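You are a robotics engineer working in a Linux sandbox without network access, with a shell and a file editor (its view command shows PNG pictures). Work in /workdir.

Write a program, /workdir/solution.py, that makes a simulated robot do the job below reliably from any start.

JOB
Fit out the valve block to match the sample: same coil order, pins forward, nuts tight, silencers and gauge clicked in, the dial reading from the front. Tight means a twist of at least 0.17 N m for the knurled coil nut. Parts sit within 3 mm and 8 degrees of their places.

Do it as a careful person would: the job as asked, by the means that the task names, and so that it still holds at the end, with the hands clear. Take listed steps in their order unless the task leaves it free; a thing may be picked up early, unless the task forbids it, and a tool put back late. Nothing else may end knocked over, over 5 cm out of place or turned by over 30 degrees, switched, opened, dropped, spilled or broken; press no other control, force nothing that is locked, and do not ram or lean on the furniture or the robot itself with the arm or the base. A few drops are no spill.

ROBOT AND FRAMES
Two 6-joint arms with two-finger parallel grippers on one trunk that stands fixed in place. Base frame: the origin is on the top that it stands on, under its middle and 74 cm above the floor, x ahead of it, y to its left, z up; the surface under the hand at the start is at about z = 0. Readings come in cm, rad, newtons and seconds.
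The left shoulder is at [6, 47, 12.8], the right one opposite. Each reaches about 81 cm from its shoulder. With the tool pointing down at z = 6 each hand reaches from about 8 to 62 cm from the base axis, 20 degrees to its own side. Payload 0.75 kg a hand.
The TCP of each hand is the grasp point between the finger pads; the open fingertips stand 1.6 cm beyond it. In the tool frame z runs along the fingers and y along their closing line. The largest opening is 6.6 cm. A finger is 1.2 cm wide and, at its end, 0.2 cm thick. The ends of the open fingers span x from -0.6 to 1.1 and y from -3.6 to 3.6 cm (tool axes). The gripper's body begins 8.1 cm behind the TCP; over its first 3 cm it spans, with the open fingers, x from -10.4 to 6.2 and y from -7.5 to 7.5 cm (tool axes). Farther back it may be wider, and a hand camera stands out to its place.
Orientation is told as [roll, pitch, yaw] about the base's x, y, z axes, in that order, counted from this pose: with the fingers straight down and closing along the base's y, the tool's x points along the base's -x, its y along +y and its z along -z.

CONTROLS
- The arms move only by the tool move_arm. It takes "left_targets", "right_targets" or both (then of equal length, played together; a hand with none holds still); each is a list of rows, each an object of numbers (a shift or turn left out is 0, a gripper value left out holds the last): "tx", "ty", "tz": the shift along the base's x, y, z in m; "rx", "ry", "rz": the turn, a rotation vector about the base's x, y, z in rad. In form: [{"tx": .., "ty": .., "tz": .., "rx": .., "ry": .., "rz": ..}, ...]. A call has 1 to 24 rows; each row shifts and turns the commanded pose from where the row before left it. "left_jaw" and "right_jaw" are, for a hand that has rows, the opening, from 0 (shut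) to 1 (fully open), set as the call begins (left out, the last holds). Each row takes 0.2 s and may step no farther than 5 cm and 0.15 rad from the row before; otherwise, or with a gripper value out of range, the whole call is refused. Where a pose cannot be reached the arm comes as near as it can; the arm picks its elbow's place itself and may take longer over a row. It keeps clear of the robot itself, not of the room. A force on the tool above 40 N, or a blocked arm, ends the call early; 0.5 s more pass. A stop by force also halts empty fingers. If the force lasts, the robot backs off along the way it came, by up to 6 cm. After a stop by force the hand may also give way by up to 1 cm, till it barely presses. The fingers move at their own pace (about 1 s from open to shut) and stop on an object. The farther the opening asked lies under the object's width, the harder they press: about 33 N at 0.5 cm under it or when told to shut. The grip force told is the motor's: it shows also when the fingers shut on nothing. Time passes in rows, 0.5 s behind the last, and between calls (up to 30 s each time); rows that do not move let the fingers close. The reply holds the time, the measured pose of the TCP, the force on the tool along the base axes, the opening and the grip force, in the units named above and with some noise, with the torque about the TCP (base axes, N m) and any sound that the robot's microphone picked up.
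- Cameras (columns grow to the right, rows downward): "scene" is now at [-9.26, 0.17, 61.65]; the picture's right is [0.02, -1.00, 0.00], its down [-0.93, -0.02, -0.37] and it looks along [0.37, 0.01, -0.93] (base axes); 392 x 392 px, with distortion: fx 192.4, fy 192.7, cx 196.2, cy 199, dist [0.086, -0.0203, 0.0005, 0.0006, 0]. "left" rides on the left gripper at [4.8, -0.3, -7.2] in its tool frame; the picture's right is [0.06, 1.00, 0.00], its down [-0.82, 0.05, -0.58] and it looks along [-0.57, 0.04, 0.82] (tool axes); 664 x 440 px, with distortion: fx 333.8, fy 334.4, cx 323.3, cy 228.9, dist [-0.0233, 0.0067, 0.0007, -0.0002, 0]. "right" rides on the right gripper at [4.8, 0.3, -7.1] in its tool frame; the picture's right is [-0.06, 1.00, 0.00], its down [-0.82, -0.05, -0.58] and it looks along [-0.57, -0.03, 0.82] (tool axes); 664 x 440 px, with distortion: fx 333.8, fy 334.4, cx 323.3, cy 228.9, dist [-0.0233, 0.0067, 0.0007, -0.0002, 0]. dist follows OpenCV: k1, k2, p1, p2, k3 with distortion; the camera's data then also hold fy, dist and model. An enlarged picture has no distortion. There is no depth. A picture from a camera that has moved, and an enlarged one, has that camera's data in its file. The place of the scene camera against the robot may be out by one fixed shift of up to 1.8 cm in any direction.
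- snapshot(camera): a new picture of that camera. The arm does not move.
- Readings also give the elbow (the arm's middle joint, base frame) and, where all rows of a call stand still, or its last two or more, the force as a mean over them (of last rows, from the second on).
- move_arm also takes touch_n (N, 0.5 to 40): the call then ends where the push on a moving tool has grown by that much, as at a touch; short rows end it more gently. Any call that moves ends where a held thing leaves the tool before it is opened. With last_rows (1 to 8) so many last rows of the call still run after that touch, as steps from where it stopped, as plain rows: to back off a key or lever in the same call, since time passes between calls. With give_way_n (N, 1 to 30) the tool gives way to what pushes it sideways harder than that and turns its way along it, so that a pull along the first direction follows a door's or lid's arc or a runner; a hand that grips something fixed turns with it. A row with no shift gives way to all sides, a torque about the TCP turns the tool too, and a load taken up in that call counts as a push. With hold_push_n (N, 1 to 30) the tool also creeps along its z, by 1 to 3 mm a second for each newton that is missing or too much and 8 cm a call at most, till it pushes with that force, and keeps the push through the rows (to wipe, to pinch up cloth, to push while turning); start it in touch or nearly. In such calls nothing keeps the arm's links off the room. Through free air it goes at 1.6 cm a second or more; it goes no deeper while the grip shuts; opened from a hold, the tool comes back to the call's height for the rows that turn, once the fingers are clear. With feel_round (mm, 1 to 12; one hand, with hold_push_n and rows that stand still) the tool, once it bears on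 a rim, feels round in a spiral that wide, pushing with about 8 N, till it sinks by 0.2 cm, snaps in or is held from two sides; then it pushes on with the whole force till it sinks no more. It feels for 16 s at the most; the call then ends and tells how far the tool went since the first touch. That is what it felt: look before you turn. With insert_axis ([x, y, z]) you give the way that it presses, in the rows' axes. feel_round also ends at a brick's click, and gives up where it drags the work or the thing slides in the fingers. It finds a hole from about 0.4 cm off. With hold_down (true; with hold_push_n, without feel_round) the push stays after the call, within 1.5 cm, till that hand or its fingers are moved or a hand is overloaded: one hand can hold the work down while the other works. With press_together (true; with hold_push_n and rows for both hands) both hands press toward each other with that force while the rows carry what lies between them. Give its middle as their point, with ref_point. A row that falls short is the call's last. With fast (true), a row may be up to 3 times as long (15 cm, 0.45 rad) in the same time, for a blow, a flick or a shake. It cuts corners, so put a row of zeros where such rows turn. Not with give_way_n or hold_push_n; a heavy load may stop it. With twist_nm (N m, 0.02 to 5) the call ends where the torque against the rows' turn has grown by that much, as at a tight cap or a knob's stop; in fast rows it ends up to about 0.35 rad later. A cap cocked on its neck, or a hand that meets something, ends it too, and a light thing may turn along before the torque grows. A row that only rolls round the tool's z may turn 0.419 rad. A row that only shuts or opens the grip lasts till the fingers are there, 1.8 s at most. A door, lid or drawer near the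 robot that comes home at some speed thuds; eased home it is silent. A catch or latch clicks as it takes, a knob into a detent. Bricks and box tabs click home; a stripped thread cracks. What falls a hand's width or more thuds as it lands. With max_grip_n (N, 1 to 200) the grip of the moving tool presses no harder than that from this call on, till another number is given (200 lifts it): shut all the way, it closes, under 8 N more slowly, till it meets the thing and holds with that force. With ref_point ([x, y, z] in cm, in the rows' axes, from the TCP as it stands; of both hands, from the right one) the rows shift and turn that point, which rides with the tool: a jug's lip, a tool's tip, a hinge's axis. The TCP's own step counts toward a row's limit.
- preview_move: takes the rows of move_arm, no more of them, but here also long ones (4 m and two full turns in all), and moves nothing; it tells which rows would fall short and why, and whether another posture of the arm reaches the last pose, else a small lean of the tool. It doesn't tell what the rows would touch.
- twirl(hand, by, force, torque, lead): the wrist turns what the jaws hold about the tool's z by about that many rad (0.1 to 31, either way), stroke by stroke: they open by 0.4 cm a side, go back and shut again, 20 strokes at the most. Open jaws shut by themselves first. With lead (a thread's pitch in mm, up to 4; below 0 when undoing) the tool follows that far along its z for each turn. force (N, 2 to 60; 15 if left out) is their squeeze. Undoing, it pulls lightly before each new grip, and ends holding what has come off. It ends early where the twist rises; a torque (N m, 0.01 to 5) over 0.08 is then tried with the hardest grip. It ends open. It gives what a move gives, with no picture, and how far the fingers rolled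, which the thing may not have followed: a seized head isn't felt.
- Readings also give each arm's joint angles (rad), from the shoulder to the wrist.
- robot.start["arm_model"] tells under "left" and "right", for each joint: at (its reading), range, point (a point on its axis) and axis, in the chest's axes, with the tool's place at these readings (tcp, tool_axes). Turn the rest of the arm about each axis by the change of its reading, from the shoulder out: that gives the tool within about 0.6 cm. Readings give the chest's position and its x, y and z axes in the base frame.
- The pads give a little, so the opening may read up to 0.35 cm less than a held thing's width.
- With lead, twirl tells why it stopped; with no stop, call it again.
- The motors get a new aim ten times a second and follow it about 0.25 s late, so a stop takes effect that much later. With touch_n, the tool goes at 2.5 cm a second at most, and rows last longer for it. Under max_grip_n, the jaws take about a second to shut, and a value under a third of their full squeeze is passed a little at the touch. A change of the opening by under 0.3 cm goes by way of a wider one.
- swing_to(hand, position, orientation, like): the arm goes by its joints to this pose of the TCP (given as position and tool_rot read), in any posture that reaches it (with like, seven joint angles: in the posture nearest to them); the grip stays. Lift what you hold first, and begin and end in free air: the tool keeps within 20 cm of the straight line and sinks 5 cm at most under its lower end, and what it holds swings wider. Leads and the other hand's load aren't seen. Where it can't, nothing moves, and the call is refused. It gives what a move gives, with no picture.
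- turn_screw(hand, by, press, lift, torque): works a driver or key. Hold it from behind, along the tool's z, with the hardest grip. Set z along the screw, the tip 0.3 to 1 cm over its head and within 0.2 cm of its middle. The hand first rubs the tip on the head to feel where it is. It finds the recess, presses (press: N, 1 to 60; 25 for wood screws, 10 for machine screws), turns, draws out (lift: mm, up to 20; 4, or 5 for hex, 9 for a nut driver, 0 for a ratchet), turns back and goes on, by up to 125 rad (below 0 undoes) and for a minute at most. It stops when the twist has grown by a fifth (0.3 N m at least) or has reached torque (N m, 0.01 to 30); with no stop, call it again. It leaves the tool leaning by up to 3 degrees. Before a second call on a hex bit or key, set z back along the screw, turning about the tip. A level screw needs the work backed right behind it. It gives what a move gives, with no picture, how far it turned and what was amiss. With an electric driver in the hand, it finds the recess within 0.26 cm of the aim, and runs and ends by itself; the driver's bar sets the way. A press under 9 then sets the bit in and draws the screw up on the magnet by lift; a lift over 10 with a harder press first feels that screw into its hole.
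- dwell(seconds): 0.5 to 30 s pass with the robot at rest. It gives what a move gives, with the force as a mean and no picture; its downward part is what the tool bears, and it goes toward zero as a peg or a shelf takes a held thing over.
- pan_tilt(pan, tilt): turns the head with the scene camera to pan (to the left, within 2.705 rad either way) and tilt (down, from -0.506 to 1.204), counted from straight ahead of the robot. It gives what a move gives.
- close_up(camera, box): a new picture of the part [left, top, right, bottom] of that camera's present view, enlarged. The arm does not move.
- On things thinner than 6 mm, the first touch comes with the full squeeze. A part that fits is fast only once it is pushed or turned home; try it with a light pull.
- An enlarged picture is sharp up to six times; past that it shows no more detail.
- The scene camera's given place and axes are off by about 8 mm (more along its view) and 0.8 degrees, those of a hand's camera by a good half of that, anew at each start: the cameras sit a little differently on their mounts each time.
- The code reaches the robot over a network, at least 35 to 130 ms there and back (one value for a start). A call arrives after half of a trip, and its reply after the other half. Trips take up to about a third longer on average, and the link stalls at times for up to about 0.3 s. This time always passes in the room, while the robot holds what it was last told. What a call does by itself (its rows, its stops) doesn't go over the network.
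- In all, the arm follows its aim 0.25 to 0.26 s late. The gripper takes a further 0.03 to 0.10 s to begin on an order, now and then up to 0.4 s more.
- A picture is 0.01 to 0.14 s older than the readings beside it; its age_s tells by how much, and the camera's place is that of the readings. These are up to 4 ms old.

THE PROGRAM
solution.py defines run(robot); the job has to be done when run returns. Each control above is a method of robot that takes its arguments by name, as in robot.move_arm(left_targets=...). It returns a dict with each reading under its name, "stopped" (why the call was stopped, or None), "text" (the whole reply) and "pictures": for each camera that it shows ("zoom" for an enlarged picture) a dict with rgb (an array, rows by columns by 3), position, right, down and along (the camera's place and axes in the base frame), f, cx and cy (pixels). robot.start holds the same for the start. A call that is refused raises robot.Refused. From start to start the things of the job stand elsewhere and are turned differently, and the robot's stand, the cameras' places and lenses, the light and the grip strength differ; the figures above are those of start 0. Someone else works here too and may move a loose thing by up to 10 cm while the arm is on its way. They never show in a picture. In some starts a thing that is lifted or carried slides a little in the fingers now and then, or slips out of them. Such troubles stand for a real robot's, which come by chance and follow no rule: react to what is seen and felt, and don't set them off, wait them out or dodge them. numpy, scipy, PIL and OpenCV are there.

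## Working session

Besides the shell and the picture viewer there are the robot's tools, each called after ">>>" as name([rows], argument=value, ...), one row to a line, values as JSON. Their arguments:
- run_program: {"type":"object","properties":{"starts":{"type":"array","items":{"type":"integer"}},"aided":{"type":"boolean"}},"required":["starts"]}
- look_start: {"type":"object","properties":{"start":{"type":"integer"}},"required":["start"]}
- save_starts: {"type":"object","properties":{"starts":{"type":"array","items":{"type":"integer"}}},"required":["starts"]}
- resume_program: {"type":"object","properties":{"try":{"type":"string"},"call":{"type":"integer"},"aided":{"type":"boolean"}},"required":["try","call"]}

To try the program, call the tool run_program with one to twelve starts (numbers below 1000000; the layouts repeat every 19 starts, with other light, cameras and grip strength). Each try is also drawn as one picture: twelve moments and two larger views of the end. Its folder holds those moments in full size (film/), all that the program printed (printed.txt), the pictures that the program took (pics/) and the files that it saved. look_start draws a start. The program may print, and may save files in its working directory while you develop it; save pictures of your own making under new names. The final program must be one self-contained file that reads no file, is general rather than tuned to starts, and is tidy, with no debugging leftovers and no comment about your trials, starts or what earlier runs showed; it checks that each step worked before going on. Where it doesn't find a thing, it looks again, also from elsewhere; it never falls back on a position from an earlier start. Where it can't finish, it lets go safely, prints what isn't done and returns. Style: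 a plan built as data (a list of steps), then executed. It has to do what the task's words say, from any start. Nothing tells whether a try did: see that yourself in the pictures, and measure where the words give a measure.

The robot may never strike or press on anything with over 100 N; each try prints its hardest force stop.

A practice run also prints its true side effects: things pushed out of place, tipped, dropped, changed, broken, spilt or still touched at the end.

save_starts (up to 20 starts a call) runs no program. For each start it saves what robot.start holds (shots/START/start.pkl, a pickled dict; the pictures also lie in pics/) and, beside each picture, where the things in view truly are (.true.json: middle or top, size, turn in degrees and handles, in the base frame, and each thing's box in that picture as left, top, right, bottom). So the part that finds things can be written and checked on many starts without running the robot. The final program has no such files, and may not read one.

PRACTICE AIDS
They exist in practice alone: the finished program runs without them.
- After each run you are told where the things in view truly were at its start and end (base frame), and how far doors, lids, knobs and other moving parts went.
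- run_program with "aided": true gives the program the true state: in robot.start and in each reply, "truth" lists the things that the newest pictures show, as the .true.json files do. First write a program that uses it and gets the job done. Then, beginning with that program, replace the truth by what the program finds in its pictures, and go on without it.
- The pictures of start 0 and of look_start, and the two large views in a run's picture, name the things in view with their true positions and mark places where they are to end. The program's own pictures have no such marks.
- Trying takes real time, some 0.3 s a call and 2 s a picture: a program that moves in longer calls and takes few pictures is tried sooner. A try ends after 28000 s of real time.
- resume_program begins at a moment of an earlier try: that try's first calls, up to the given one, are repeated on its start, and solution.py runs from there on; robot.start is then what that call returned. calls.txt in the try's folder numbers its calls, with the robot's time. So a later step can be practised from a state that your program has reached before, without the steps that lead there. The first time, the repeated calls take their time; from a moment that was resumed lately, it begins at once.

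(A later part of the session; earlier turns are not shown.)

```bash
cd /workdir && ls && wc -l src/*.py dev/*.py && cat build.sh && cat src/a_geometry.py src/b_vision.py src/c_shapes.py
```

```text
build.sh
dev
pics
runs
shots
solution.py
src
start0
v
    84 src/a_geometry.py
   237 src/b_vision.py
    97 src/c_shapes.py
   101 src/d_finding.py
   243 src/e_arm.py
   137 src/f_bench.py
   425 src/g_job.py
    33 dev/ba0.py
    10 dev/ba1.py
    84 dev/ba2.py
    16 dev/ba3.py
    47 dev/ba4.py
    10 dev/calls.py
    21 dev/exp1.py
    48 dev/exp2.py
    53 dev/exp3.py
    22 dev/exp4.py
    34 dev/feat.py
    22 dev/harness.py
    19 dev/k1.py
    23 dev/k2.py
    32 dev/kin.py
    25 dev/lib.py
    15 dev/mont.py
    15 dev/mos.py
    13 dev/plot.py
    60 dev/probe.py
    19 dev/replay.py
    24 dev/t1.py
    10 dev/t10.py
    14 dev/t11.py
    17 dev/t2.py
    12 dev/t3.py
     8 dev/t4.py
    28 dev/t5.py
    22 dev/t6.py
    46 dev/t7.py
    26 dev/t8.py
    12 dev/t9.py
     9 dev/tiles.py
  2173 total
#!/bin/bash
cd /workdir; cat src/[a-z]_*.py > solution.py
[ "$1" = final ] || cat dev/probe.py >> solution.py
python -m pyflakes solution.py 2>/dev/null; python -c "import ast;ast.parse(open('solution.py').read())"; wc -l solution.py
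"""Fits out the valve block like the sample: coils, coil nuts, silencers and gauge.

Lengths are in cm, angles in rad, and a pose is a 4 x 4 matrix. The block's frame has its origin
on the middle port, x toward the valves, y to the left as seen from the front and z up.
"""
import itertools
from collections import namedtuple

import cv2
import numpy as np
from scipy.optimize import least_squares
from scipy.spatial import ConvexHull
from scipy.spatial.transform import Rotation


class Trouble(Exception):
    """A step did not work out."""


class Stopped(Trouble):
    """A move ended early."""


# ---------------------------------------------------------------------------- poses

def pose(rotation=None, position=(0, 0, 0)):
    result = np.eye(4)
    result[:3, 3] = position
    if rotation is not None:
        result[:3, :3] = rotation
    return result


def shift(x=0.0, y=0.0, z=0.0):
    return pose(None, (x, y, z))


def turn(x=0.0, y=0.0, z=0.0):
    """The turn about the origin by a rotation vector."""
    return pose(cv2.Rodrigues(np.array([x, y, z], float))[0])


def from_vector(vector):
    """The pose for a shift followed by a rotation vector."""
    return shift(*vector[:3]) @ turn(*vector[3:])


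def to_vector(frame):
    return np.r_[frame[:3, 3], Rotation.from_matrix(frame[:3, :3]).as_rotvec()]


def gap(start, end):
    """The shift and the turn that lead from one pose to another, in the outer axes."""
    return np.r_[end[:3, 3] - start[:3, 3], to_vector(end @ inverse(start))[3:]]


def inverse(frame):
    return pose(frame[:3, :3].T, -frame[:3, :3].T @ frame[:3, 3])


def apply(frame, points):
    return np.asarray(points, float) @ frame[:3, :3].T + frame[:3, 3]


def from_axes(axes, position):
    left, _, right = np.linalg.svd(np.array(axes, float).T)
    return pose(left @ right, position)


def heading(frame):
    return np.arctan2(frame[1, 0], frame[0, 0])


def wrap(angle):
    return (angle + np.pi) % (2 * np.pi) - np.pi


def norm(vector):
    return np.linalg.norm(vector, axis=-1)


DOWN = turn(y=np.pi)


# ---------------------------------------------------------------------------- pictures and edges

class View:
    """A picture without distortion, and the pose of the camera that took it."""

    def __init__(self, picture, camera=None):
        self.rgb = cv2.GaussianBlur(picture["rgb"].astype(np.float32), (0, 0), 0.7)
        self.focal = picture["f"]
        self.centre = np.array([picture["cx"], picture["cy"]])
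        self.size = np.array(self.rgb.shape[1::-1])
        self.camera = told_camera(picture) if camera is None else camera
        self.blinds = []
        self.fields = {}

    def project(self, points):
        seen = apply(inverse(self.camera), points)
        return self.centre + self.focal * seen[..., :2] / np.maximum(seen[..., 2:], 0.1)

    def meet_level(self, pixel, height):
        """The point at that height which shows at the pixel."""
        ray = self.camera[:3, :3] @ np.r_[(pixel - self.centre) / self.focal, 1]
        return self.camera[:3, 3] + ray * (height - self.camera[2, 3]) / ray[2]

    def holds(self, pixels, margin=2):
        return ((pixels > margin) & (pixels < self.size - 1 - margin)).all(-1)

    def scale(self, point):
        """Pixels per cm at that point."""
        return self.focal / max(apply(inverse(self.camera), point)[2], 1.0)

    def colours(self, pixels):
        grid = pixels.reshape(-1, pixels.shape[-2], 2).astype(np.float32)
        found = cv2.remap(self.rgb, grid, None, cv2.INTER_LINEAR, borderMode=cv2.BORDER_REPLICATE)
        return found.reshape(pixels.shape[:-1] + (3,))

    def slopes(self, tone, shrink):
        """The directions of the edges in the shrunken picture, near unit length where they are clear."""
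        key = (tuple(tone), shrink)
        if key not in self.fields:
            small = cv2.resize(self.rgb, None, fx=shrink, fy=shrink, interpolation=cv2.INTER_AREA)
            small = cv2.GaussianBlur(small, (0, 0), 0.7)
            layers = small @ np.reshape(tone, (3, 1)) if any(tone) else small / np.sqrt(3)
            slope = np.stack(np.gradient(layers, axis=(1, 0)), -1)
            size = np.sqrt((slope ** 2).sum((2, 3), keepdims=True))
            self.fields[key] = (slope / (size + 2.5)).astype(np.float32)
        return self.fields[key]


def told_camera(picture):
    return from_axes([picture["right"], picture["down"], picture["along"]], picture["position"])


class Solid:
    """A convex piece. Its tone weighs red, green and blue so that it stands out from the rest."""

    def __init__(self, corners, tone=None):
        hull = ConvexHull(corners)
        self.corners = hull.points[hull.vertices]
        self.planes = np.unique(hull.equations.round(5), axis=0)
        self.tone = tone

    def hides(self, eye, points, margin=0.0):
        """Whether the piece, grown by the margin, lies between the eye and each point."""
        room = margin - self.planes[:, :3] @ eye - self.planes[:, 3]
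        rate = (points - eye) @ self.planes[:, :3].T
        crossing = room / np.where(np.abs(rate) < 1e-9, 1e-9, rate)
        enters = np.where(rate <= -1e-9, crossing, 0).max(1)
        return enters < np.where(rate > -1e-9, crossing, 1).min(1).clip(max=1)

    def moved(self, frame):
        return Solid(apply(frame, self.corners), self.tone)

    def distance(self, points):
        """A lower bound of how far the points lie outside the piece."""
        return (points @ self.planes[:, :3].T + self.planes[:, 3]).max(-1)

    def outline(self, frame, view):
        """Edge rows along the piece's silhouette."""
        pixels = view.project(apply(frame, self.corners))
        order = cv2.convexHull(pixels.astype(np.float32), clockwise=True, returnPoints=False)[:, 0]
        order = np.r_[order, order[0]]
        run = np.r_[0, np.cumsum(norm(np.diff(pixels[order], axis=0)))]
        count = int(4.5 * run[-1] / view.scale(frame[:3, 3])) + 4
        places = (np.arange(count) + 0.5) * run[-1] / count
        side = np.searchsorted(run, places) - 1
        along = np.diff(self.corners[order], axis=0)[side]
        share = (places - run[side]) / np.diff(run)[side]
        return edge_rows(self.corners[order][side] + share[:, None] * along, along, self.tone)


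def edge_rows(points, along, tone):
    """Rows of point, direction and tone; the toned side lies to the left, seen from outside."""
    return np.c_[points, along / norm(along)[:, None], np.tile(tone, (len(points), 1))]


def circle(radius, height, count=32, middle=(0, 0)):
    angles = (np.arange(count) + 0.5) * 2 * np.pi / count
    return np.c_[middle[0] + radius * np.cos(angles), middle[1] + radius * np.sin(angles),
                 np.full(count, float(height))]


def round_edge(radius, height, tone, count=24, middle=(0, 0)):
    points = circle(radius, height, count, middle)
    return edge_rows(points, np.cross((0, 0, 1), points - (*middle, height)), tone)


def straight_edge(start, end, tone, count=8):
    points = np.linspace(start, end, 2 * count + 1)[1::2]
    return edge_rows(points, np.tile(np.subtract(end, start), (count, 1)), tone)


def lathed(profile, tone=None):
    """The piece whose (radius, height) profile is turned about z."""
    return Solid(np.vstack([circle(radius, height) for radius, height in profile]), tone)


def box(xs, ys, zs, tone=None):
    return Solid(list(itertools.product(xs, ys, zs)), tone)


class Shape:
    """Convex pieces, and the edges that show on their upper faces or just below them."""

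    def __init__(self, solids, marks=()):
        self.solids = solids
        self.marks = list(marks)
        self.corners = np.vstack([solid.corners for solid in solids])

    def edges(self, frame, view):
        """The edge rows that the view shows of the shape at that pose."""
        rows = np.vstack(self.marks + [solid.outline(frame, view) for solid in self.solids
                                       if solid.tone is not None])
        points = apply(frame, rows[:, :3])
        seen = view.holds(view.project(points), 4)
        eye = apply(inverse(frame), view.camera[:3, 3])
        raised = rows[:, :3].copy()
        raised[:sum(map(len, self.marks)), 2] += 0.12
        for solid in self.solids:
            seen &= ~solid.hides(eye, raised, -0.015)
        for solid, margin in view.blinds:
            seen &= ~solid.hides(view.camera[:3, 3], points, margin)
        return rows[seen]


ANY, DARK, LIGHT = (0, 0, 0), (-1 / 3, -1 / 3, -1 / 3), (1 / 3, 1 / 3, 1 / 3)


def show_rows(view, frame, rows):
    """The pixels of edge rows, and their normals in the picture."""
    pixels = view.project(apply(frame, rows[:, :3]))
    along = view.project(apply(frame, rows[:, :3] + 0.01 * rows[:, 3:6])) - pixels
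    return pixels, np.c_[-along[:, 1], along[:, 0]] / np.maximum(norm(along), 1e-9)[:, None]


def scan(shape, view, guess, radius=0.1):
    """Slides a shape over the picture. Gives its best likeness, up to 1, and the pose for that."""
    rows = shape.edges(guess, view)
    if len(rows) < 25:
        return 0.0, guess
    middle = apply(guess, rows[:, :3].mean(0))
    shrink = min(1.0, 2 ** (np.round(2 * np.log2(11 / view.scale(middle))) / 2))
    reach = int(radius * view.scale(middle) * shrink) + 1
    pixels, normal = show_rows(view, guess, rows)
    columns, lines = ((pixels + 0.5) * shrink).astype(int).T
    steps = np.arange(-reach, reach + 1)
    total = np.zeros((len(steps), len(steps)))
    for tone in np.unique(rows[:, 6:], axis=0):
        own, field = (rows[:, 6:] == tone).all(1), view.slopes(tone, shrink)
        near = field[(lines[own, None] + steps).clip(0, field.shape[0] - 1)[:, :, None],
                     (columns[own, None] + steps).clip(0, field.shape[1] - 1)[:, None]]
        across, down = normal[own].T.astype(np.float32)[:, :, None, None, None]
        drop = -(near[..., 0] * across + near[..., 1] * down)
        total += (drop[..., 0] if tone.any() else norm(drop) - 0.7 * norm(near[..., 0] * down - near[..., 1] * across)).sum(0)
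    best = np.array(np.unravel_index(total.argmax(), total.shape))[::-1]
    found = view.meet_level(view.project(middle) + (best - reach) / shrink, middle[2])
    return total.max() / len(rows), shift(*found - middle) @ guess


def find_edges(view, frame, rows, reach):
    """For each edge row: its normal in the picture, the edge's pixel, and whether it was found."""
    pixels, normal = show_rows(view, frame, rows)
    steps = np.arange(-np.ceil(reach) - 1.5, np.ceil(reach) + 1.6, 0.5)
    profile = view.colours(pixels[:, None] + normal[:, None] * steps[:, None])
    drop, steps = profile[:, :-4] - profile[:, 4:], steps[2:-2]
    strength = np.where(rows[:, 6:].any(1)[:, None], np.einsum("nsc,nc->ns", drop, rows[:, 6:]),
                        norm(drop) / np.sqrt(3))
    before, at, after = strength[:, :-2], strength[:, 1:-1], strength[:, 2:]
    peak = (at >= before) & (at > after) & (at > 4)
    worth = peak * np.sqrt(at.clip(0, 60)) * np.exp(-0.7 * (steps[1:-1] / reach) ** 2)
    best = np.arange(len(rows)), worth.argmax(1)
    bend = np.minimum(before[best] - 2 * at[best] + after[best], -1e-6)
    offset = steps[1:-1][best[1]] + np.clip(0.25 * (before[best] - after[best]) / bend, -0.5, 0.5)
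    return normal, pixels + normal * offset[:, None], peak.any(1)


def misfit(view, frame, rows, normal, target):
    """How far the rows lie from their edges in pixels, and the slope of that by the shape's pose."""
    relative = inverse(view.camera) @ frame
    seen = apply(relative, rows[:, :3])
    flat = seen[:, :2] / seen[:, 2:]
    pull = view.focal / seen[:, 2:] * np.c_[normal, -(normal * flat).sum(1)] @ relative[:3, :3]
    miss = ((view.centre + view.focal * flat - target) * normal).sum(1)
    return miss, np.c_[pull, np.cross(rows[:, :3], pull)]


class Fit:
    """The pose at which a shape's edges match the views, starting from a guess.

    The spread tells how far the pose may lie from the guess along and about the given axes, and
    the reach how far edges are sought at first. The support is the share of edges that match.
    """

    def __init__(self, shape, views, guess, spread, reach=0.3, axes=np.eye(4)):
        self.pose = guess
        weighed = np.kron(np.eye(2), (inverse(axes) @ guess)[:3, :3]) / np.reshape(spread, (6, 1))
        stiffness = weighed.T @ weighed
        for stage in np.geomspace(reach, 0.03, 6):
            found = []
            for view in views:
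                rows = shape.edges(self.pose, view)
                if len(rows):
                    pixels = max(stage * view.scale(self.pose[:3, 3]), 2.0)
                    found.append((view, rows, pixels, *find_edges(view, self.pose, rows, pixels)))
            self.count = sum(len(entry[1]) for entry in found)
            for _ in range(3):
                self.information, pull, matches = np.zeros((6, 6)), np.zeros(6), 0
                for view, rows, pixels, normal, target, good in found:
                    miss, slope = misfit(view, self.pose, rows, normal, target)
                    weight = good / (1 + (2 * miss / pixels) ** 2) ** 2 * (4 / pixels) ** 2
                    self.information += slope.T @ (weight[:, None] * slope)
                    pull += slope.T @ (weight * miss)
                    matches += (good & (np.abs(miss) < 0.6 * pixels)).sum()
                pull += stiffness @ to_vector(inverse(guess) @ self.pose)
                self.pose = self.pose @ from_vector(-np.linalg.solve(self.information + stiffness, pull))
        self.support = matches / max(self.count, 20)


# ---------------------------------------------------------------------------- what things look like

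PORTS = [shift(0, y, 0) for y in (6.2, 0, -6.2)]
TUBES = [shift(6.6, y, 0) for y in (5.2, 0, -5.2)]
LEDGES = [shift(0.2, y, 0) for y in (3.1, -3.1)]
BLOCK_HEIGHT, VALVE_TOP, COIL_TOP, TUBE_TOP, PORT_DEPTH = 2.4, 2.8, 5.8, 7.0, 1.5
BLUE_RING, RED_NEEDLE = (-0.7, 0, 0.7), (1, -0.5, -0.5)
NEEDLE_AT_ZERO = np.radians(135)

BLOCK = Shape(
    [box((4.2, 8.7), (tube[1, 3] - 1.4, tube[1, 3] + 1.4), (0, VALVE_TOP)) for tube in TUBES],
    [round_edge(0.795, 0, BLUE_RING, 32, port[:2, 3]) for port in PORTS]
    + [round_edge(0.095, 2.88, DARK, 10, (4.65, tube[1, 3] + y)) for tube in TUBES for y in (-0.9, 0.9)]
    + [round_edge(0.3, TUBE_TOP, ANY, 12, tube[:2, 3]) for tube in TUBES])
BLOCK_BODY = box((-2.3, 9.2), (-9.6, 9.6), (-BLOCK_HEIGHT, 0))
TUBE = lathed([(0.39, VALVE_TOP), (0.39, TUBE_TOP)])
SAMPLE_ROOM = box((-2.5, 11), (-10, 10), (-BLOCK_HEIGHT, 13))
POLE = lathed([(3.0, 0), (3.0, 60)])


def fingers(width):
    """The two fingers in the tool's frame."""
    sections = [(1.6, -0.27, 0.78, 0.25), (-4.6, -1.5, 2.0, 2.6)]
    return [Solid([(x, side * (width / 2 + y), z) for z, back, front, thick in sections
                   for x in (back, front) for y in (0.08, thick)]) for side in (1, -1)]


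def hand_points(width):
    """Points all over the fingers, the camera and the gripper's body, in the tool's frame."""
    points = []
    for side in (1, -1):
        for x_tip, x_root in ((-0.27, -1.5), (0.25, 0.25), (0.78, 2.0)):
            for y_tip, y_root in ((0, 0), (0.3, 2.6)):
                points.append(np.linspace((x_tip, side * (width / 2 + y_tip), 1.6),
                                          (x_root, side * (width / 2 + y_root), -4.6), 9))
    points.append(list(itertools.product(np.linspace(-10.4, 6.2, 9), np.linspace(-7.5, 7.5, 7), (-8.1, -11.1))))
    points.append(list(itertools.product((4.0, 5.3, 6.6), (-2.2, 0, 2.2), (-6.2, -8.0))))
    return np.vstack(points)


class Part:
    """A kind of part. Its frame lies in the middle of its foot; x points to its back.

    It shows as a spot of that tone and radius about the eye point. The fingers take it across y,
    where it is that wide, at the height called hold, and the TCP stays that far short of it. The
    rests are the turns in which it may lie on a level face.
    """

    def __init__(self, name, shape, tone, spot, eye, width, hold, short, rests, has_stem=False,
                 is_round=True, has_front=False):
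        self.name, self.shape, self.tone, self.spot, self.eye = name, shape, tone, spot, (0, 0, eye)
        self.width, self.hold, self.short = width, hold, short
        self.has_stem, self.is_round, self.has_front = has_stem, is_round, has_front
        self.rests = [shift(z=-apply(rest, shape.corners)[:, 2].min()) @ rest for rest in [np.eye(4), *rests]]

    def solids(self, frame):
        return [solid.moved(frame) for solid in self.shape.solids]

    def ways_to_lie(self):
        return [turn(z=yaw) @ rest for index, rest in enumerate(self.rests)
                for yaw in np.arange(1 if self.is_round and index == 0 else 20) * np.pi / 10]


def coil(colour):
    tone = (colour - colour.mean()) / norm(colour - colour.mean())
    body = np.vstack([circle(0.33, height, 16) for height in (0, 3)])
    body[:, :2] += np.sign(body[:, :2]) * (1.17, 0.77)
    shape = Shape([Solid(body, tone), box((-1.78, -1.5), (-0.88, 0.88), (0.5, 2.55), DARK),
                   box((-2.7, -1.8), (-0.65, 0.65), (0.8, 2.0))], [round_edge(0.42, 2.89, DARK, 16)])
    return Part("coil", shape, tone, 1.5, 2.9, width=2.2, hold=1.8, short=0.6, rests=[], is_round=False,
                has_front=True)


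NUT = Part(
    "nut",
    Shape([lathed([(0.8, 0), (1.16, 0.27), (1.16, 1.4)], DARK)], [round_edge(0.435, 1.4, ANY, 16)]),
    DARK, 1.2, 0.8, width=2.35, hold=0.85, short=1.05, rests=[])
SILENCER = Part(
    "silencer",
    Shape([lathed([(0.28, 0), (0.38, 0.1), (0.38, 1.5)]), lathed([(0.8, 1.5), (0.8, 2.03)], DARK),
           lathed([(0.78, 2.03), (0.78, 4.57), (0.6, 4.9)], ANY)], [round_edge(0.6, 4.9, ANY, 10)]),
    LIGHT, 0.9, 3.8, width=1.56, hold=3.5, short=0.3, rests=[turn(y=np.pi / 2)], has_stem=True)
GAUGE = Part(
    "gauge",
    Shape([lathed([(0.3, 0), (0.38, 0.1), (0.38, 1.5)]), lathed([(0.6, 1.5), (0.6, 2.4)]),
           lathed([(2.0, 2.4), (2.0, 4.0)], DARK)], [round_edge(1.835, 3.93, LIGHT, 48)]),
    LIGHT, 1.8, 3.9, width=4.0, hold=3.2, short=0.8, rests=[], has_stem=True, has_front=True)

COIL_SEATS = [tube @ shift(z=VALVE_TOP) for tube in TUBES]
NUT_SEATS = [tube @ shift(z=COIL_TOP) for tube in TUBES]
PORT_SEATS = [port @ shift(z=-PORT_DEPTH) for port in PORTS]
SAMPLE_COILS = [Solid(apply(seat, coil(np.array(RED_NEEDLE)).shape.solids[0].corners)) for seat in COIL_SEATS]
SAMPLE = Shape(SAMPLE_COILS + [solid for part, seat in zip([NUT] * 3 + [SILENCER, GAUGE, SILENCER], NUT_SEATS + PORT_SEATS)
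                               for solid in part.solids(seat)],
               [round_edge(1.835, 3.93 - PORT_DEPTH, LIGHT, 48)])
```

```bash
cd /workdir && cat src/d_finding.py src/e_arm.py
```

```text
# ---------------------------------------------------------------------------- finding things

def blobs(view, mask, height, smallest, largest):
    """The pixels of each patch of the mask whose width, taken at that height, is in the range."""
    count, labels, stats, middles = cv2.connectedComponentsWithStats(mask.astype(np.uint8))
    for label in range(1, count):
        width = stats[label, 2:4].max() / view.scale(view.meet_level(middles[label], height))
        if stats[label, 4] >= 12 and smallest < width < largest:
            yield np.argwhere(labels == label)[:, ::-1].astype(float)


def find_block(view, guess=None):
    """The best fit of the block in the view, by its blue port rings; None if it is not there."""
    height = BLOCK_HEIGHT if guess is None else guess[2, 3]
    eye = view.camera[:3, 3]
    rings = [view.meet_level((pixels.min(0) + pixels.max(0)) / 2, height)
             for pixels in blobs(view, view.rgb @ BLUE_RING > 30, height, 1.1, 2.3)]
    starts = []
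    for left, right in itertools.permutations(rings, 2):
        for first, second in itertools.combinations(PORTS, 2):
            ratio = (first[1, 3] - second[1, 3]) / norm(left - right)
            start = (shift(*eye + ratio * (left - eye))
                     @ turn(z=np.arctan2(*(left - right)[1::-1]) - np.pi / 2) @ inverse(first))
            if abs(ratio - 1) < (0.07 if guess is None else 0.25) and (guess is None or (
                    norm(gap(start, guess)[:2]) < 5 and abs(gap(start, guess)[5]) < 0.3)):
                starts.append(start)
    best = None
    for tilt in (0,) if guess is None else (0, 0.03, -0.03, 0.06, -0.06, 0.09, -0.09):
        for start in starts:
            fit = Fit(BLOCK, [view], start @ turn(y=tilt), [0.5] * 3 + [0.04] * 3, 0.2)
            if best is None or fit.support * fit.count > best.support * best.count:
                best = fit
        if best and best.support > 0.9:
            break
    return best if best and best.support > 0.55 else None


def spots(view, part, floor, most=8):
    """The places where a spot like the part's shows, the clearest first."""
    size = 0.7 * part.spot * view.scale(view.meet_level(view.size / 2, floor))
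    layer = view.rgb @ np.array(part.tone, np.float32)
    stand_out = cv2.GaussianBlur(layer, (0, 0), 0.7 * size) - cv2.GaussianBlur(layer, (0, 0), 1.5 * size)
    peaks = np.argwhere((stand_out > 5) & (stand_out == cv2.dilate(stand_out, np.ones((int(2 * size) | 1,) * 2))))
    return peaks[np.argsort(-stand_out[tuple(peaks.T)])[:most], ::-1].astype(float)


def has_colour(view, part, frame):
    """Whether the view shows all of a part at that pose, and the part's colour there."""
    if not view.holds(view.project(apply(frame, part.shape.corners))).all():
        return False
    pixels = view.project(apply(frame, circle(0.55 * part.spot, part.eye[2], 12)))
    colour = np.median(view.colours(pixels), axis=0)
    tint, level = colour - colour.mean(), colour.mean() / np.median(view.rgb[::8, ::8].mean(2))
    if part.tone is DARK or part.tone is LIGHT:
        return norm(tint) < 0.3 * colour.mean() + 5 and (level < 0.85 if part.tone is DARK else level > 0.7)
    return tint @ part.tone > max(0.88 * norm(tint), 0.3 * colour.mean())


def find_parts(view, part, floor=0.5):
    """The likeness and pose of each such part that the view seems to show."""
    found = []
    for pixel in spots(view, part, floor):
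        guesses = [shift(*view.meet_level(pixel, floor + apply(way, part.eye)[2]) - apply(way, part.eye)) @ way
                   for way in part.ways_to_lie()]
        scans = [scan(part.shape, view, guess, 1.2) for guess in guesses]
        scans = [entry for entry in scans if has_colour(view, part, entry[1])]
        found += [max(scans, key=lambda entry: entry[0])] if scans else []
    return found


def with_front(view, part, frame):
    """The pose turned about its own axis as the gauge's needle tells; other parts stay as they are."""
    if part is not GAUGE:
        return frame
    rings = np.array([circle(radius, 4.0, 180) for radius in np.linspace(0.6, 1.3, 8)])
    redness = (view.colours(view.project(apply(frame, rings))) @ RED_NEEDLE).mean(0)
    weight = (redness - (redness.max() + np.median(redness)) / 2).clip(0)
    return frame @ turn(z=np.arctan2(*(weight @ rings[0])[1::-1]) - NEEDLE_AT_ZERO)


def find_sample(view, gauge):
    """The pose of a finished block around that gauge and its coils' colours; None if there is none."""
    middle = view.meet_level(view.project(apply(gauge, GAUGE.eye)), BLOCK_HEIGHT - PORT_DEPTH + GAUGE.eye[2])
    scans = [scan(SAMPLE, view, shift(*middle[:2], BLOCK_HEIGHT) @ turn(z=yaw), 1.0)
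             for yaw in np.arange(90) * np.pi / 45]
    frame = Fit(SAMPLE, [view], max(scans, key=lambda entry: entry[0])[1], [1, 1, 1, 0.01, 0.01, 0.05]).pose
    colours = []
    for body in SAMPLE_COILS:
        middle = body.corners.mean(0)
        points = np.vstack([middle + (body.corners - middle) * (1, 1, share) for share in (-0.7, -0.2, 0.3, 0.8)])
        eye = apply(inverse(frame), view.camera[:3, 3])
        shown = ~np.any([solid.hides(eye, points, -0.15) for solid in SAMPLE.solids], axis=0)
        seen = view.colours(view.project(apply(frame, middle + 0.9 * (points[shown] - middle))))
        tint = norm(seen - seen.mean(1, keepdims=True))
        colours.append(np.median(seen[tint >= np.percentile(tint, 70)], axis=0))
    coloured = all(norm(colour - colour.mean()) > 0.2 * colour.mean() for colour in colours)
    if scan(SAMPLE, view, frame)[0] > 0.45 and coloured:
        return frame, colours
    return None


# ---------------------------------------------------------------------------- the arms

JOINTS = [0, 1, 3, 4, 5, 6]
FULL_OPENING = 6.6


class Chain:
    """The kinematics of one arm."""

    def __init__(self, model, chest):
        self.rest = np.array(model["at"])[JOINTS]
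        self.limits = np.array(model["range"])[JOINTS]
        self.points = apply(chest, np.array(model["point"])[JOINTS])
        self.axes = np.array(model["axis"])[JOINTS] @ chest[:3, :3].T
        self.axes /= norm(self.axes)[:, None]
        self.tool = chest @ from_axes(model["tool_axes"], model["tcp"])
        self.foot = self.points[0, :2]

    def links(self, joints):
        frames = [np.eye(4)]
        for axis, point, angle in zip(self.axes, self.points, joints - self.rest):
            rotation = cv2.Rodrigues(axis * angle)[0]
            frames.append(frames[-1] @ pose(rotation, point - rotation @ point))
        return np.array(frames)

    def forward(self, joints):
        return self.links(joints)[-1] @ self.tool

    def jacobian(self, joints, point):
        """How a point that rides on the tool shifts and turns with each joint."""
        frames = self.links(joints)[:-1]
        axes = np.einsum("nij,nj->ni", frames[:, :3, :3], self.axes)
        points = np.einsum("nij,nj->ni", frames[:, :3, :3], self.points) + frames[:, :3, 3]
        return np.vstack([np.cross(axes, point - points).T, axes.T])

    def solve(self, target, joints=None):
        """The joints for a pose, near the given ones or else with the elbow up."""
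        fresh = joints is None
        if fresh:
            bearing = [np.arctan2(*(frame[1::-1, 3] - self.foot[::-1])) for frame in (target, self.tool)]
            joints = np.array([self.rest[0] + self.axes[0, 2] * wrap(bearing[0] - bearing[1]), 0.1, 1.4, 0, 1.5, 0])
            joints[5] = np.sign(self.axes[5] @ self.tool[:3, 2]) * heading(inverse(self.forward(joints)) @ target)
        for _ in range(30):
            here = self.forward(joints)
            step = np.linalg.lstsq(self.jacobian(joints, here[:3, 3]), gap(here, target), rcond=None)[0]
            joints = joints + step / max(1, np.abs(step).max() / 0.4)
            if np.abs(step).max() < 1e-5:
                return wrap(joints) if fresh else joints
        raise Trouble("a pose is out of reach")


class Arm:
    """One arm. Poses are true ones: its calibration leads from the readings to them."""

    def __init__(self, robot, side):
        self.robot, self.side = robot, side
        start = robot.start
        self.chain = Chain(start["arm_model"][side], from_axes(start["chest axes"], start["chest position"]))
        self.heard = ""
        self.note(start)
        self.lens = start["pictures"][side]
        self.told_mount = inverse(self.chain.forward(self.read)) @ told_camera(self.lens)
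        self.errors = np.zeros(18)
        self.command = None
        self.lag_change = np.zeros((2, 6))

    def note(self, reply):
        rotation = Rotation.from_euler("xyz", reply[self.side + "_tool_rot"]).as_matrix()
        told = pose(rotation, reply[self.side + "_position"]) @ DOWN
        self.read = self.chain.solve(told, np.array(reply[self.side + "_joint angles"])[JOINTS])
        self.width = reply[self.side + "_gripper_width"]
        self.force = np.array(reply[self.side + "_wrist_force"])
        self.twist = abs(reply[self.side + "_wrist_torque"][2])
        self.heard += " ".join(line for line in reply["text"].splitlines() if line.startswith("heard"))
        return reply

    def stand(self, errors):
        return shift(*self.chain.foot) @ from_vector(errors[12:]) @ shift(*-self.chain.foot)

    def true_tool(self, read, errors):
        """The errors are those of the six joints, of the camera's mount and of the arm's stand."""
        return self.stand(errors) @ self.chain.forward(read + errors[:6])

    def true_mount(self, errors):
        return from_vector(errors[6:12]) @ self.told_mount

    @property
    def tool(self):
        return self.true_tool(self.read, self.errors)

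    @property
    def mount(self):
        return self.true_mount(self.errors)

    def joints_for(self, target, near=None):
        """The readings at which the tool is truly at the target."""
        seed = None if near is None else near + self.errors[:6]
        return self.chain.solve(inverse(self.stand(self.errors)) @ target, seed) - self.errors[:6]

    def reaches(self, target):
        try:
            joints = self.joints_for(target)
        except Trouble:
            return False
        low, high = self.chain.limits.T
        return ((joints > low + (0.12, 0.12, 0.42, 0.12, 0.12, 0.12)) & (joints < high - 0.12)).all()

    def lags(self, joints):
        """How far each joint trails its command when it last moved up, and when down."""
        radius = norm(self.chain.forward(joints)[:2, 3] - self.chain.foot)
        return self.lag_change + 1e-3 * np.array([[-2.5, 0.16 * radius - 5, 1, -2, -3, -2.5],
                                                  [2.5, 0.68 * radius - 3, 10, 2, 3, 2.5]])

    def anchor(self):
        """Makes the command known again by giving it as a whole pose."""
        command = self.read - self.lags(self.read)[1]
        target = self.chain.forward(command)
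        orientation = Rotation.from_matrix((target @ DOWN.T)[:3, :3]).as_euler("xyz")
        self.note(self.robot.swing_to(hand=self.side, position=target[:3, 3].tolist(),
                                      orientation=orientation.tolist(), like=np.insert(command, 2, 0).tolist()))
        self.command = command

    def message(self, rows):
        keys = ("tx", "ty", "tz", "rx", "ry", "rz")
        return {self.side + "_targets": [dict(zip(keys, np.r_[row[:3] / 100, row[3:]].tolist())) for row in rows]}

    def send(self, rows, **options):
        """Moves by rows of shift and turn. Raises when the arm is stopped or falls short."""
        for first in range(0, len(rows), 24):
            reply = self.note(self.robot.move_arm(**self.message(rows[first:first + 24]), **options))
            if reply["stopped"] or ("out of reach" in reply["text"] and np.any(rows)):
                self.command = None
                raise Stopped(f"the {self.side} arm was stopped: {reply['stopped'] or 'out of reach'}")

    def follow(self, path, free=True, **options):
        """Takes the readings along a path of joints, with commands that allow for the lag."""
        if self.command is None:
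            self.anchor()
        lag, before, commands = self.read - self.command, self.read, [self.command]
        for joints in path:
            way = np.sign(joints - before) * (np.abs(joints - before) > 1e-4)
            up, down = self.lags(joints)
            lag = np.where(way > 0, up, np.where(way < 0, down, lag))
            if before is self.read:
                commands.append(before - lag)
            commands.append(joints - lag)
            before = joints
        rows = []
        for step in self.steps(commands):
            pieces = int(max(norm(step[:3]) / 4.8, norm(step[3:]) / 0.145)) + 1
            rows += [step / pieces] * pieces
        self.send(rows + [np.zeros(6)], **options)
        self.command = commands[-1]
        if free:
            change = np.clip(self.read - self.command - lag, -0.01, 0.01)
            self.lag_change += 0.6 * change * np.array([way > 0, way < 0])

    def steps(self, path):
        frames = [self.chain.forward(joints) for joints in path]
        return [gap(start, end) for start, end in zip(frames, frames[1:])]

    def route(self, start, end):
        """A path between two postures that runs no lower than the straight line."""
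        ends = [self.chain.forward(joints) for joints in (start, end)]
        count = int(max(norm(gap(*ends)[:3]) / 3.0, np.abs(end - start).max() / 0.11)) + 1
        path = []
        for share in np.arange(1, count + 1) / count:
            joints = start + share * (end - start)
            frame = self.chain.forward(joints)
            frame[2, 3] = max(frame[2, 3], (1 - share) * ends[0][2, 3] + share * ends[1][2, 3])
            path.append(self.chain.solve(frame, joints))
        return path

    def can_visit(self, *targets):
        """Whether the arm gets to these poses, one after the other, without meeting the robot."""
        if not all(self.reaches(target) for target in targets):
            return False
        path = [self.read if self.command is None else self.command]
        for target in targets:
            end = self.joints_for(target)
            leg = self.route(path[-1], end)
            path += leg[::-len(leg) * len(targets) // 22][::-1]
        reply = self.robot.preview_move(**self.message(self.steps(path)))
        return "fall short" not in " ".join(reply)

    def travel(self, target):
        self.follow(self.route(self.read, self.joints_for(target)))

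    def glide(self, target, pace=1.0, free=True, **options):
        """Goes to a pose in a straight line, by so many cm a row."""
        start, path = self.tool, [self.read]
        step = gap(start, target)
        count = int(max(norm(step[:3]) / pace, norm(step[3:]) / 0.1)) + 1
        for share in np.arange(1, count + 1) / count:
            frame = pose((turn(*share * step[3:]) @ start)[:3, :3], start[:3, 3] + share * step[:3])
            path.append(self.joints_for(frame, path[-1]))
        self.follow(path[1:], free, **options)

    def settle(self, target, point=(0, 0, 0), within=0.04, leeway=0.3):
        """Corrects the pose until a point of the tool is in its place, with some leeway in height."""
        for attempt in range(10):
            error = np.r_[apply(target, point) - apply(self.tool, point), gap(self.tool, target)[3:]]
            error[2] *= abs(error[2]) > leeway
            if norm(error * (1, 1, 1, 3, 3, 3)) < within * (1.2 + 0.12 * attempt):
                return
            slope = self.chain.jacobian(self.read, apply(self.chain.forward(self.read), point))
            wrist = np.linalg.solve(slope, error)[3:]
            wrist *= np.abs(wrist) > 0.005
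            rest = np.linalg.solve(slope[:3, :3], error[:3] - slope[:3, 3:] @ wrist)
            rest *= np.abs(rest) * norm(slope[:3, :3].T) > 0.4 * within
            self.follow([self.read + np.r_[rest, wrist]])
        error = apply(target, point) - apply(self.tool, point)
        if norm(error[:2]) > 0.3 or abs(error[2]) > leeway + 0.4:
            raise Trouble(f"the {self.side} hand does not get to its place")

    def roll(self, angle, pace=0.4, **options):
        """Turns the last joint alone, to that reading."""
        if self.command is None:
            self.anchor()
        count = int(abs(angle - self.command[5]) / pace) + 1
        axis = self.chain.jacobian(self.command, np.zeros(3))[3:, 5]
        self.send([np.r_[0, 0, 0, axis * (angle - self.command[5]) / count]] * count + [np.zeros(6)], **options)
        self.command = np.r_[self.command[:5], angle]

    def grip(self, opening, force=200):
        """Sets the opening and waits for the fingers."""
        self.send([np.zeros(6)] * 5, **{self.side + "_jaw": opening / FULL_OPENING}, max_grip_n=force)

    def look(self, points, margin=0.0):
        """An enlarged view of the points, and so many cm around them, with the hand's camera."""
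        camera = self.tool @ self.mount
        around = margin * np.vstack([camera[:3, :2].T, -camera[:3, :2].T])
        pixels = View(self.lens, camera).project(np.reshape(points, (-1, 1, 3)) + around).reshape(-1, 2)
        size = np.array(self.lens["rgb"].shape[1::-1])
        low, high = pixels.min(0).clip(0, size), pixels.max(0).clip(0, size)
        half = size / 2 * np.clip(((high - low) / size).max(), 0.2, 1)
        middle = np.clip((low + high) / 2, half, size - half)
        frame = np.r_[middle - half, middle + half].round().astype(int).tolist()
        view = View(self.robot.close_up(camera=self.side, box=frame)["pictures"]["zoom"], camera)
        view.blinds = [(solid.moved(self.tool), 0.06) for solid in fingers(self.width)]
        return view
```

```bash
cd /workdir && cat src/f_bench.py; cat dev/probe.py
```

```text
# ---------------------------------------------------------------------------- the bench

TRAVEL_HEIGHT = 14.5
SURVEY_TILES = [(x, y) for x in (27, -2, 56) for y in (0, 29, -29)]
CALIBRATION_VIEWS = [(0, 0, 0), (0, 0.25, 0), (0.7, 0, 0.2), (1.5, 0, 0), (2.3, -0.15, 0), (3.1, 0, 0),
                     (-2.3, 0.15, 0), (-1.5, 0, 0), (-0.7, 0, -0.2), (0, -0.25, 0)]


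class Bench:
    """The two arms, the head camera and where the block is."""

    def __init__(self, robot):
        self.robot = robot
        self.arms = [Arm(robot, "left"), Arm(robot, "right")]
        self.block = None
        self.sightings = []
        self.head_shift = np.zeros(3)
        self.head = None

    def rise(self, arm, height=TRAVEL_HEIGHT):
        if arm.tool[2, 3] < height - 1:
            arm.glide(shift(z=height - arm.tool[2, 3]) @ arm.tool, 2.0)

    def park(self, arm):
        place = shift(*arm.chain.foot + (25, 0), 28) @ DOWN
        if norm(gap(arm.tool, place)[:3]) > 3:
            self.rise(arm)
            arm.travel(place)

    def make_way(self, arm):
        for other in self.arms:
            if other is not arm:
                self.park(other)
        self.rise(arm)

    def can_go(self, arm, *tools):
        if not all(map(arm.reaches, tools)):
            return False
        self.make_way(arm)
        return arm.can_visit(*tools)

    def go(self, arm, tool):
        """Takes a hand to a pose high above the bench, with the other one out of the way."""
        self.make_way(arm)
        arm.travel(tool)

    def head_view(self, x, y, half=18.0):
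        """An enlarged view of a square of the bench with the head camera."""
        if self.head is None:
            self.robot.pan_tilt(pan=0.0, tilt=1.2)
            self.head = self.robot.snapshot(camera="scene")["pictures"]["scene"]
        whole = View(self.head)
        flat = (whole.project(box((x - half, x + half), (y - half, y + half), (0, 4)).corners) - whole.centre)
        square = (flat ** 2).sum(1, keepdims=True) / whole.focal ** 2
        pixels = whole.centre + flat * np.polyval([self.head["dist"][1], self.head["dist"][0], 1], square)
        frame = np.r_[pixels.min(0), pixels.max(0)].clip(0, np.tile(whole.size, 2)).round().astype(int)
        picture = self.robot.close_up(camera="scene", box=frame.tolist())["pictures"]["zoom"]
        return View(picture, shift(*self.head_shift) @ told_camera(picture))

    def overview(self):
        """Views of the whole bench with the head camera."""
        for arm in self.arms:
            self.park(arm)
        for x, y in SURVEY_TILES:
            yield self.head_view(x, y)

    def other_views(self):
        """Views from high above with the hands' cameras."""
        for x, y in itertools.product((32, 15, 48, -2), (38, 19, 0, -19, -38)):
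            for arm, yaw in itertools.product(self.arms, (0, np.pi)):
                camera = shift(x, y, 36) @ turn(z=yaw + np.pi / 2) @ DOWN
                tool = camera @ shift(y=4) @ turn(x=-0.25) @ inverse(arm.mount)
                if self.can_go(arm, tool):
                    self.go(arm, tool)
                    yield arm.look((x, y, 0), 16)
                    break

    def locate_block(self):
        for arm in self.arms:
            self.park(arm)
        for x, y in [(20, 0), (14, 0), *SURVEY_TILES]:
            fit = find_block(self.head_view(x, y))
            if fit and fit.count > 100:
                eye, seen = told_camera(self.head)[:3, 3], fit.pose[:3, 3]
                place = eye + (seen - eye) * (BLOCK_HEIGHT - eye[2]) / (seen[2] - eye[2])
                self.block = shift(*place) @ turn(z=heading(fit.pose))
                self.block_from_head = seen
                return
        raise Trouble("the valve block is not to be seen")

    def calibrate(self, arm):
        """Looks at the block from all round, to learn how the arm's readings and camera are off."""
        aim = apply(self.block, (3.0, 0, 2.5))
        good = 0
        for yaw, pitch, roll in CALIBRATION_VIEWS:
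            attitude = turn(z=yaw * np.sign(arm.chain.foot[1]) * -1) @ turn(roll, pitch, 0) @ DOWN
            target = shift(*aim - apply(attitude @ arm.mount, (0, -3.5, 18.0))) @ attitude
            if not self.can_go(arm, target):
                continue
            self.go(arm, target)
            view = arm.look(apply(self.block, np.vstack(BLOCK.marks)[:, :3]), 1.2 if good else 3.5)
            fit = find_block(view, self.block)
            if fit and fit.count > 80:
                good += 1
                self.sightings.append((arm, arm.read, view, fit))
                self.adjust()
        if good < 5:
            raise Trouble(f"the {arm.side} hand does not see the block well enough")
        self.head_shift = self.block[:3, 3] - self.block_from_head

    def adjust(self):
        """Finds the block's pose and the arms' errors that explain all sightings best."""
        noise = np.diag(np.square([0.012] * 3 + [0.0008] * 3))
        weights = [np.linalg.cholesky(np.linalg.inv(np.linalg.inv(fit.information + np.eye(6)) + noise)).T
                   for *_, fit in self.sightings]
        spread = np.tile([0.03] * 6 + [0.45] * 3 + [0.007] * 3 + [0.12] * 3 + [0.003] * 3, 2)

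        def unpack(values):
            return shift(values[0], values[1], BLOCK_HEIGHT) @ turn(z=values[2]), values[3:].reshape(2, -1)

        def residuals(values):
            block, errors = unpack(values)
            found = [values[3:] / spread, (values[:2] - self.block[:2, 3]) / 2.0]
            for (arm, read, view, fit), weight in zip(self.sightings, weights):
                own = errors[self.arms.index(arm)]
                camera = arm.true_tool(read, own) @ arm.true_mount(own)
                miss = weight @ to_vector(inverse(fit.pose) @ view.camera @ inverse(camera) @ block)
                found.append(miss / (1 + (norm(miss) / 6) ** 2) ** 0.25)
            return np.concatenate(found)

        start = np.r_[self.block[:2, 3], heading(self.block), self.arms[0].errors, self.arms[1].errors]
        result = least_squares(residuals, start, x_scale=np.r_[1, 1, 0.03, spread], max_nfev=12)
        self.block, errors = unpack(result.x)
        for arm, values in zip(self.arms, errors):
            arm.errors = values


# development wrapper: logs calls, prints traces; appended after the sources
import pickle,traceback,sys,time
np.set_printoptions(precision=2,suppress=True,linewidth=200)
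def _strip(r):
    r=dict(r)
    if 'pictures' in r: r['pictures']={c:{k:v for k,v in p.items() if k!='rgb'} for c,p in r['pictures'].items()}
    return r
_SKIP=('stops so far','left_','right_','chest','clock','head pan','truth','left joints','right joints')
_out=open('trace.txt','w') if '_QUIET' not in globals() else sys.stdout
def _p(*a): print(len(_L.log),*a,file=_out,flush=True)
class _Logged:
    def __init__(s,robot): s._r=robot; s.start=robot.start; s.Refused=robot.Refused; s.log=[]
    def __getattr__(s,name):
        f=getattr(s._r,name)
        def call(**k):
            r=f(**k); s.log.append((name,k,_strip(r)))
            if name not in('close_up','snapshot','preview_move'):
                x=[l[:170] for l in r['text'].split('\n') if not l.startswith(_SKIP) and l.strip()]
                if x: _p('   TEXT',name,x)
            return r
        return call
def _trace(s,arm,what): _p('   ',_short(what),'F',arm.force,'tw',arm.twist,'w',arm.width)
def _report(s,part,fit,goal,new,old): _p('    aim block',fit.count,round(fit.support,2),gap(goal,fit.pose@inverse(s.block)@goal)*[1,1,1,57,57,57],'held',to_vector(DOWN@new)*[1,1,1,57,57,57],'change',gap(old,new)*[1,1,1,57,57,57])
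Bench.trace=_trace; Bench.report=_report
def _short(x):
    if isinstance(x,np.ndarray) and x.shape==(4,4): return str(to_vector(x if x[2,2]>-0.5 else x@DOWN)*[1,1,1,57.3,57.3,57.3])
    if isinstance(x,Part): return x.name
    if isinstance(x,Arm): return x.side
    if isinstance(x,Step): return x.name
    if isinstance(x,(tuple,list)): return '('+', '.join(map(_short,x))+')'
    if isinstance(x,float): return '%.2f'%x
    if isinstance(x,(View,Job,Bench)): return ''
    return str(x)
def _wrap(cls,name,before=False):
    f=cls.__dict__[name]; static=isinstance(f,staticmethod); f=getattr(cls,name)
    def g(*a,**k):
        if before: _p(name,_short(a[1:]),'cpu %.0f'%time.process_time())
        try: r=f(*a,**k)
        except Trouble as t: _p(' ',name,'TROUBLE',t); raise
        if not before: _p(' ',name,_short(a[1:4]),'->',_short(r))
        return r
    setattr(cls,name,staticmethod(g) if static else g)
for _n in ('inspect','choose','sight','free_roll'):
    if _n in Job.__dict__ and _n!='read_sample': _wrap(Job,_n)
_wrap(Job,'perform',True); _wrap(Job,'recover',True)
_print=print
def print(*a,**k):
    _print(*a,**k)
    if 'file' not in k: _p('PRINT',*a)
_survey=Job.survey
def _sv(s,v): _survey(s,v); _p('  survey',' '.join('%s(%.0f,%.0f%s)'%(p.name[:3],f[0,3],f[1,3],'' if f[2,2]>.9 else ' L') for p,f in s.loose))
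Job.survey=_sv
_run=run
def run(robot):
    global _L
    _L=_Logged(robot); t0=time.time()
    try: _run(_L)
    except Exception: traceback.print_exc(file=sys.stdout)
    print('calls',len(_L.log),'real %.0f cpu %.0f'%(time.time()-t0,time.process_time()))
    pickle.dump(dict(start=_strip(robot.start),log=_L.log),open('log.pkl','wb'))
```

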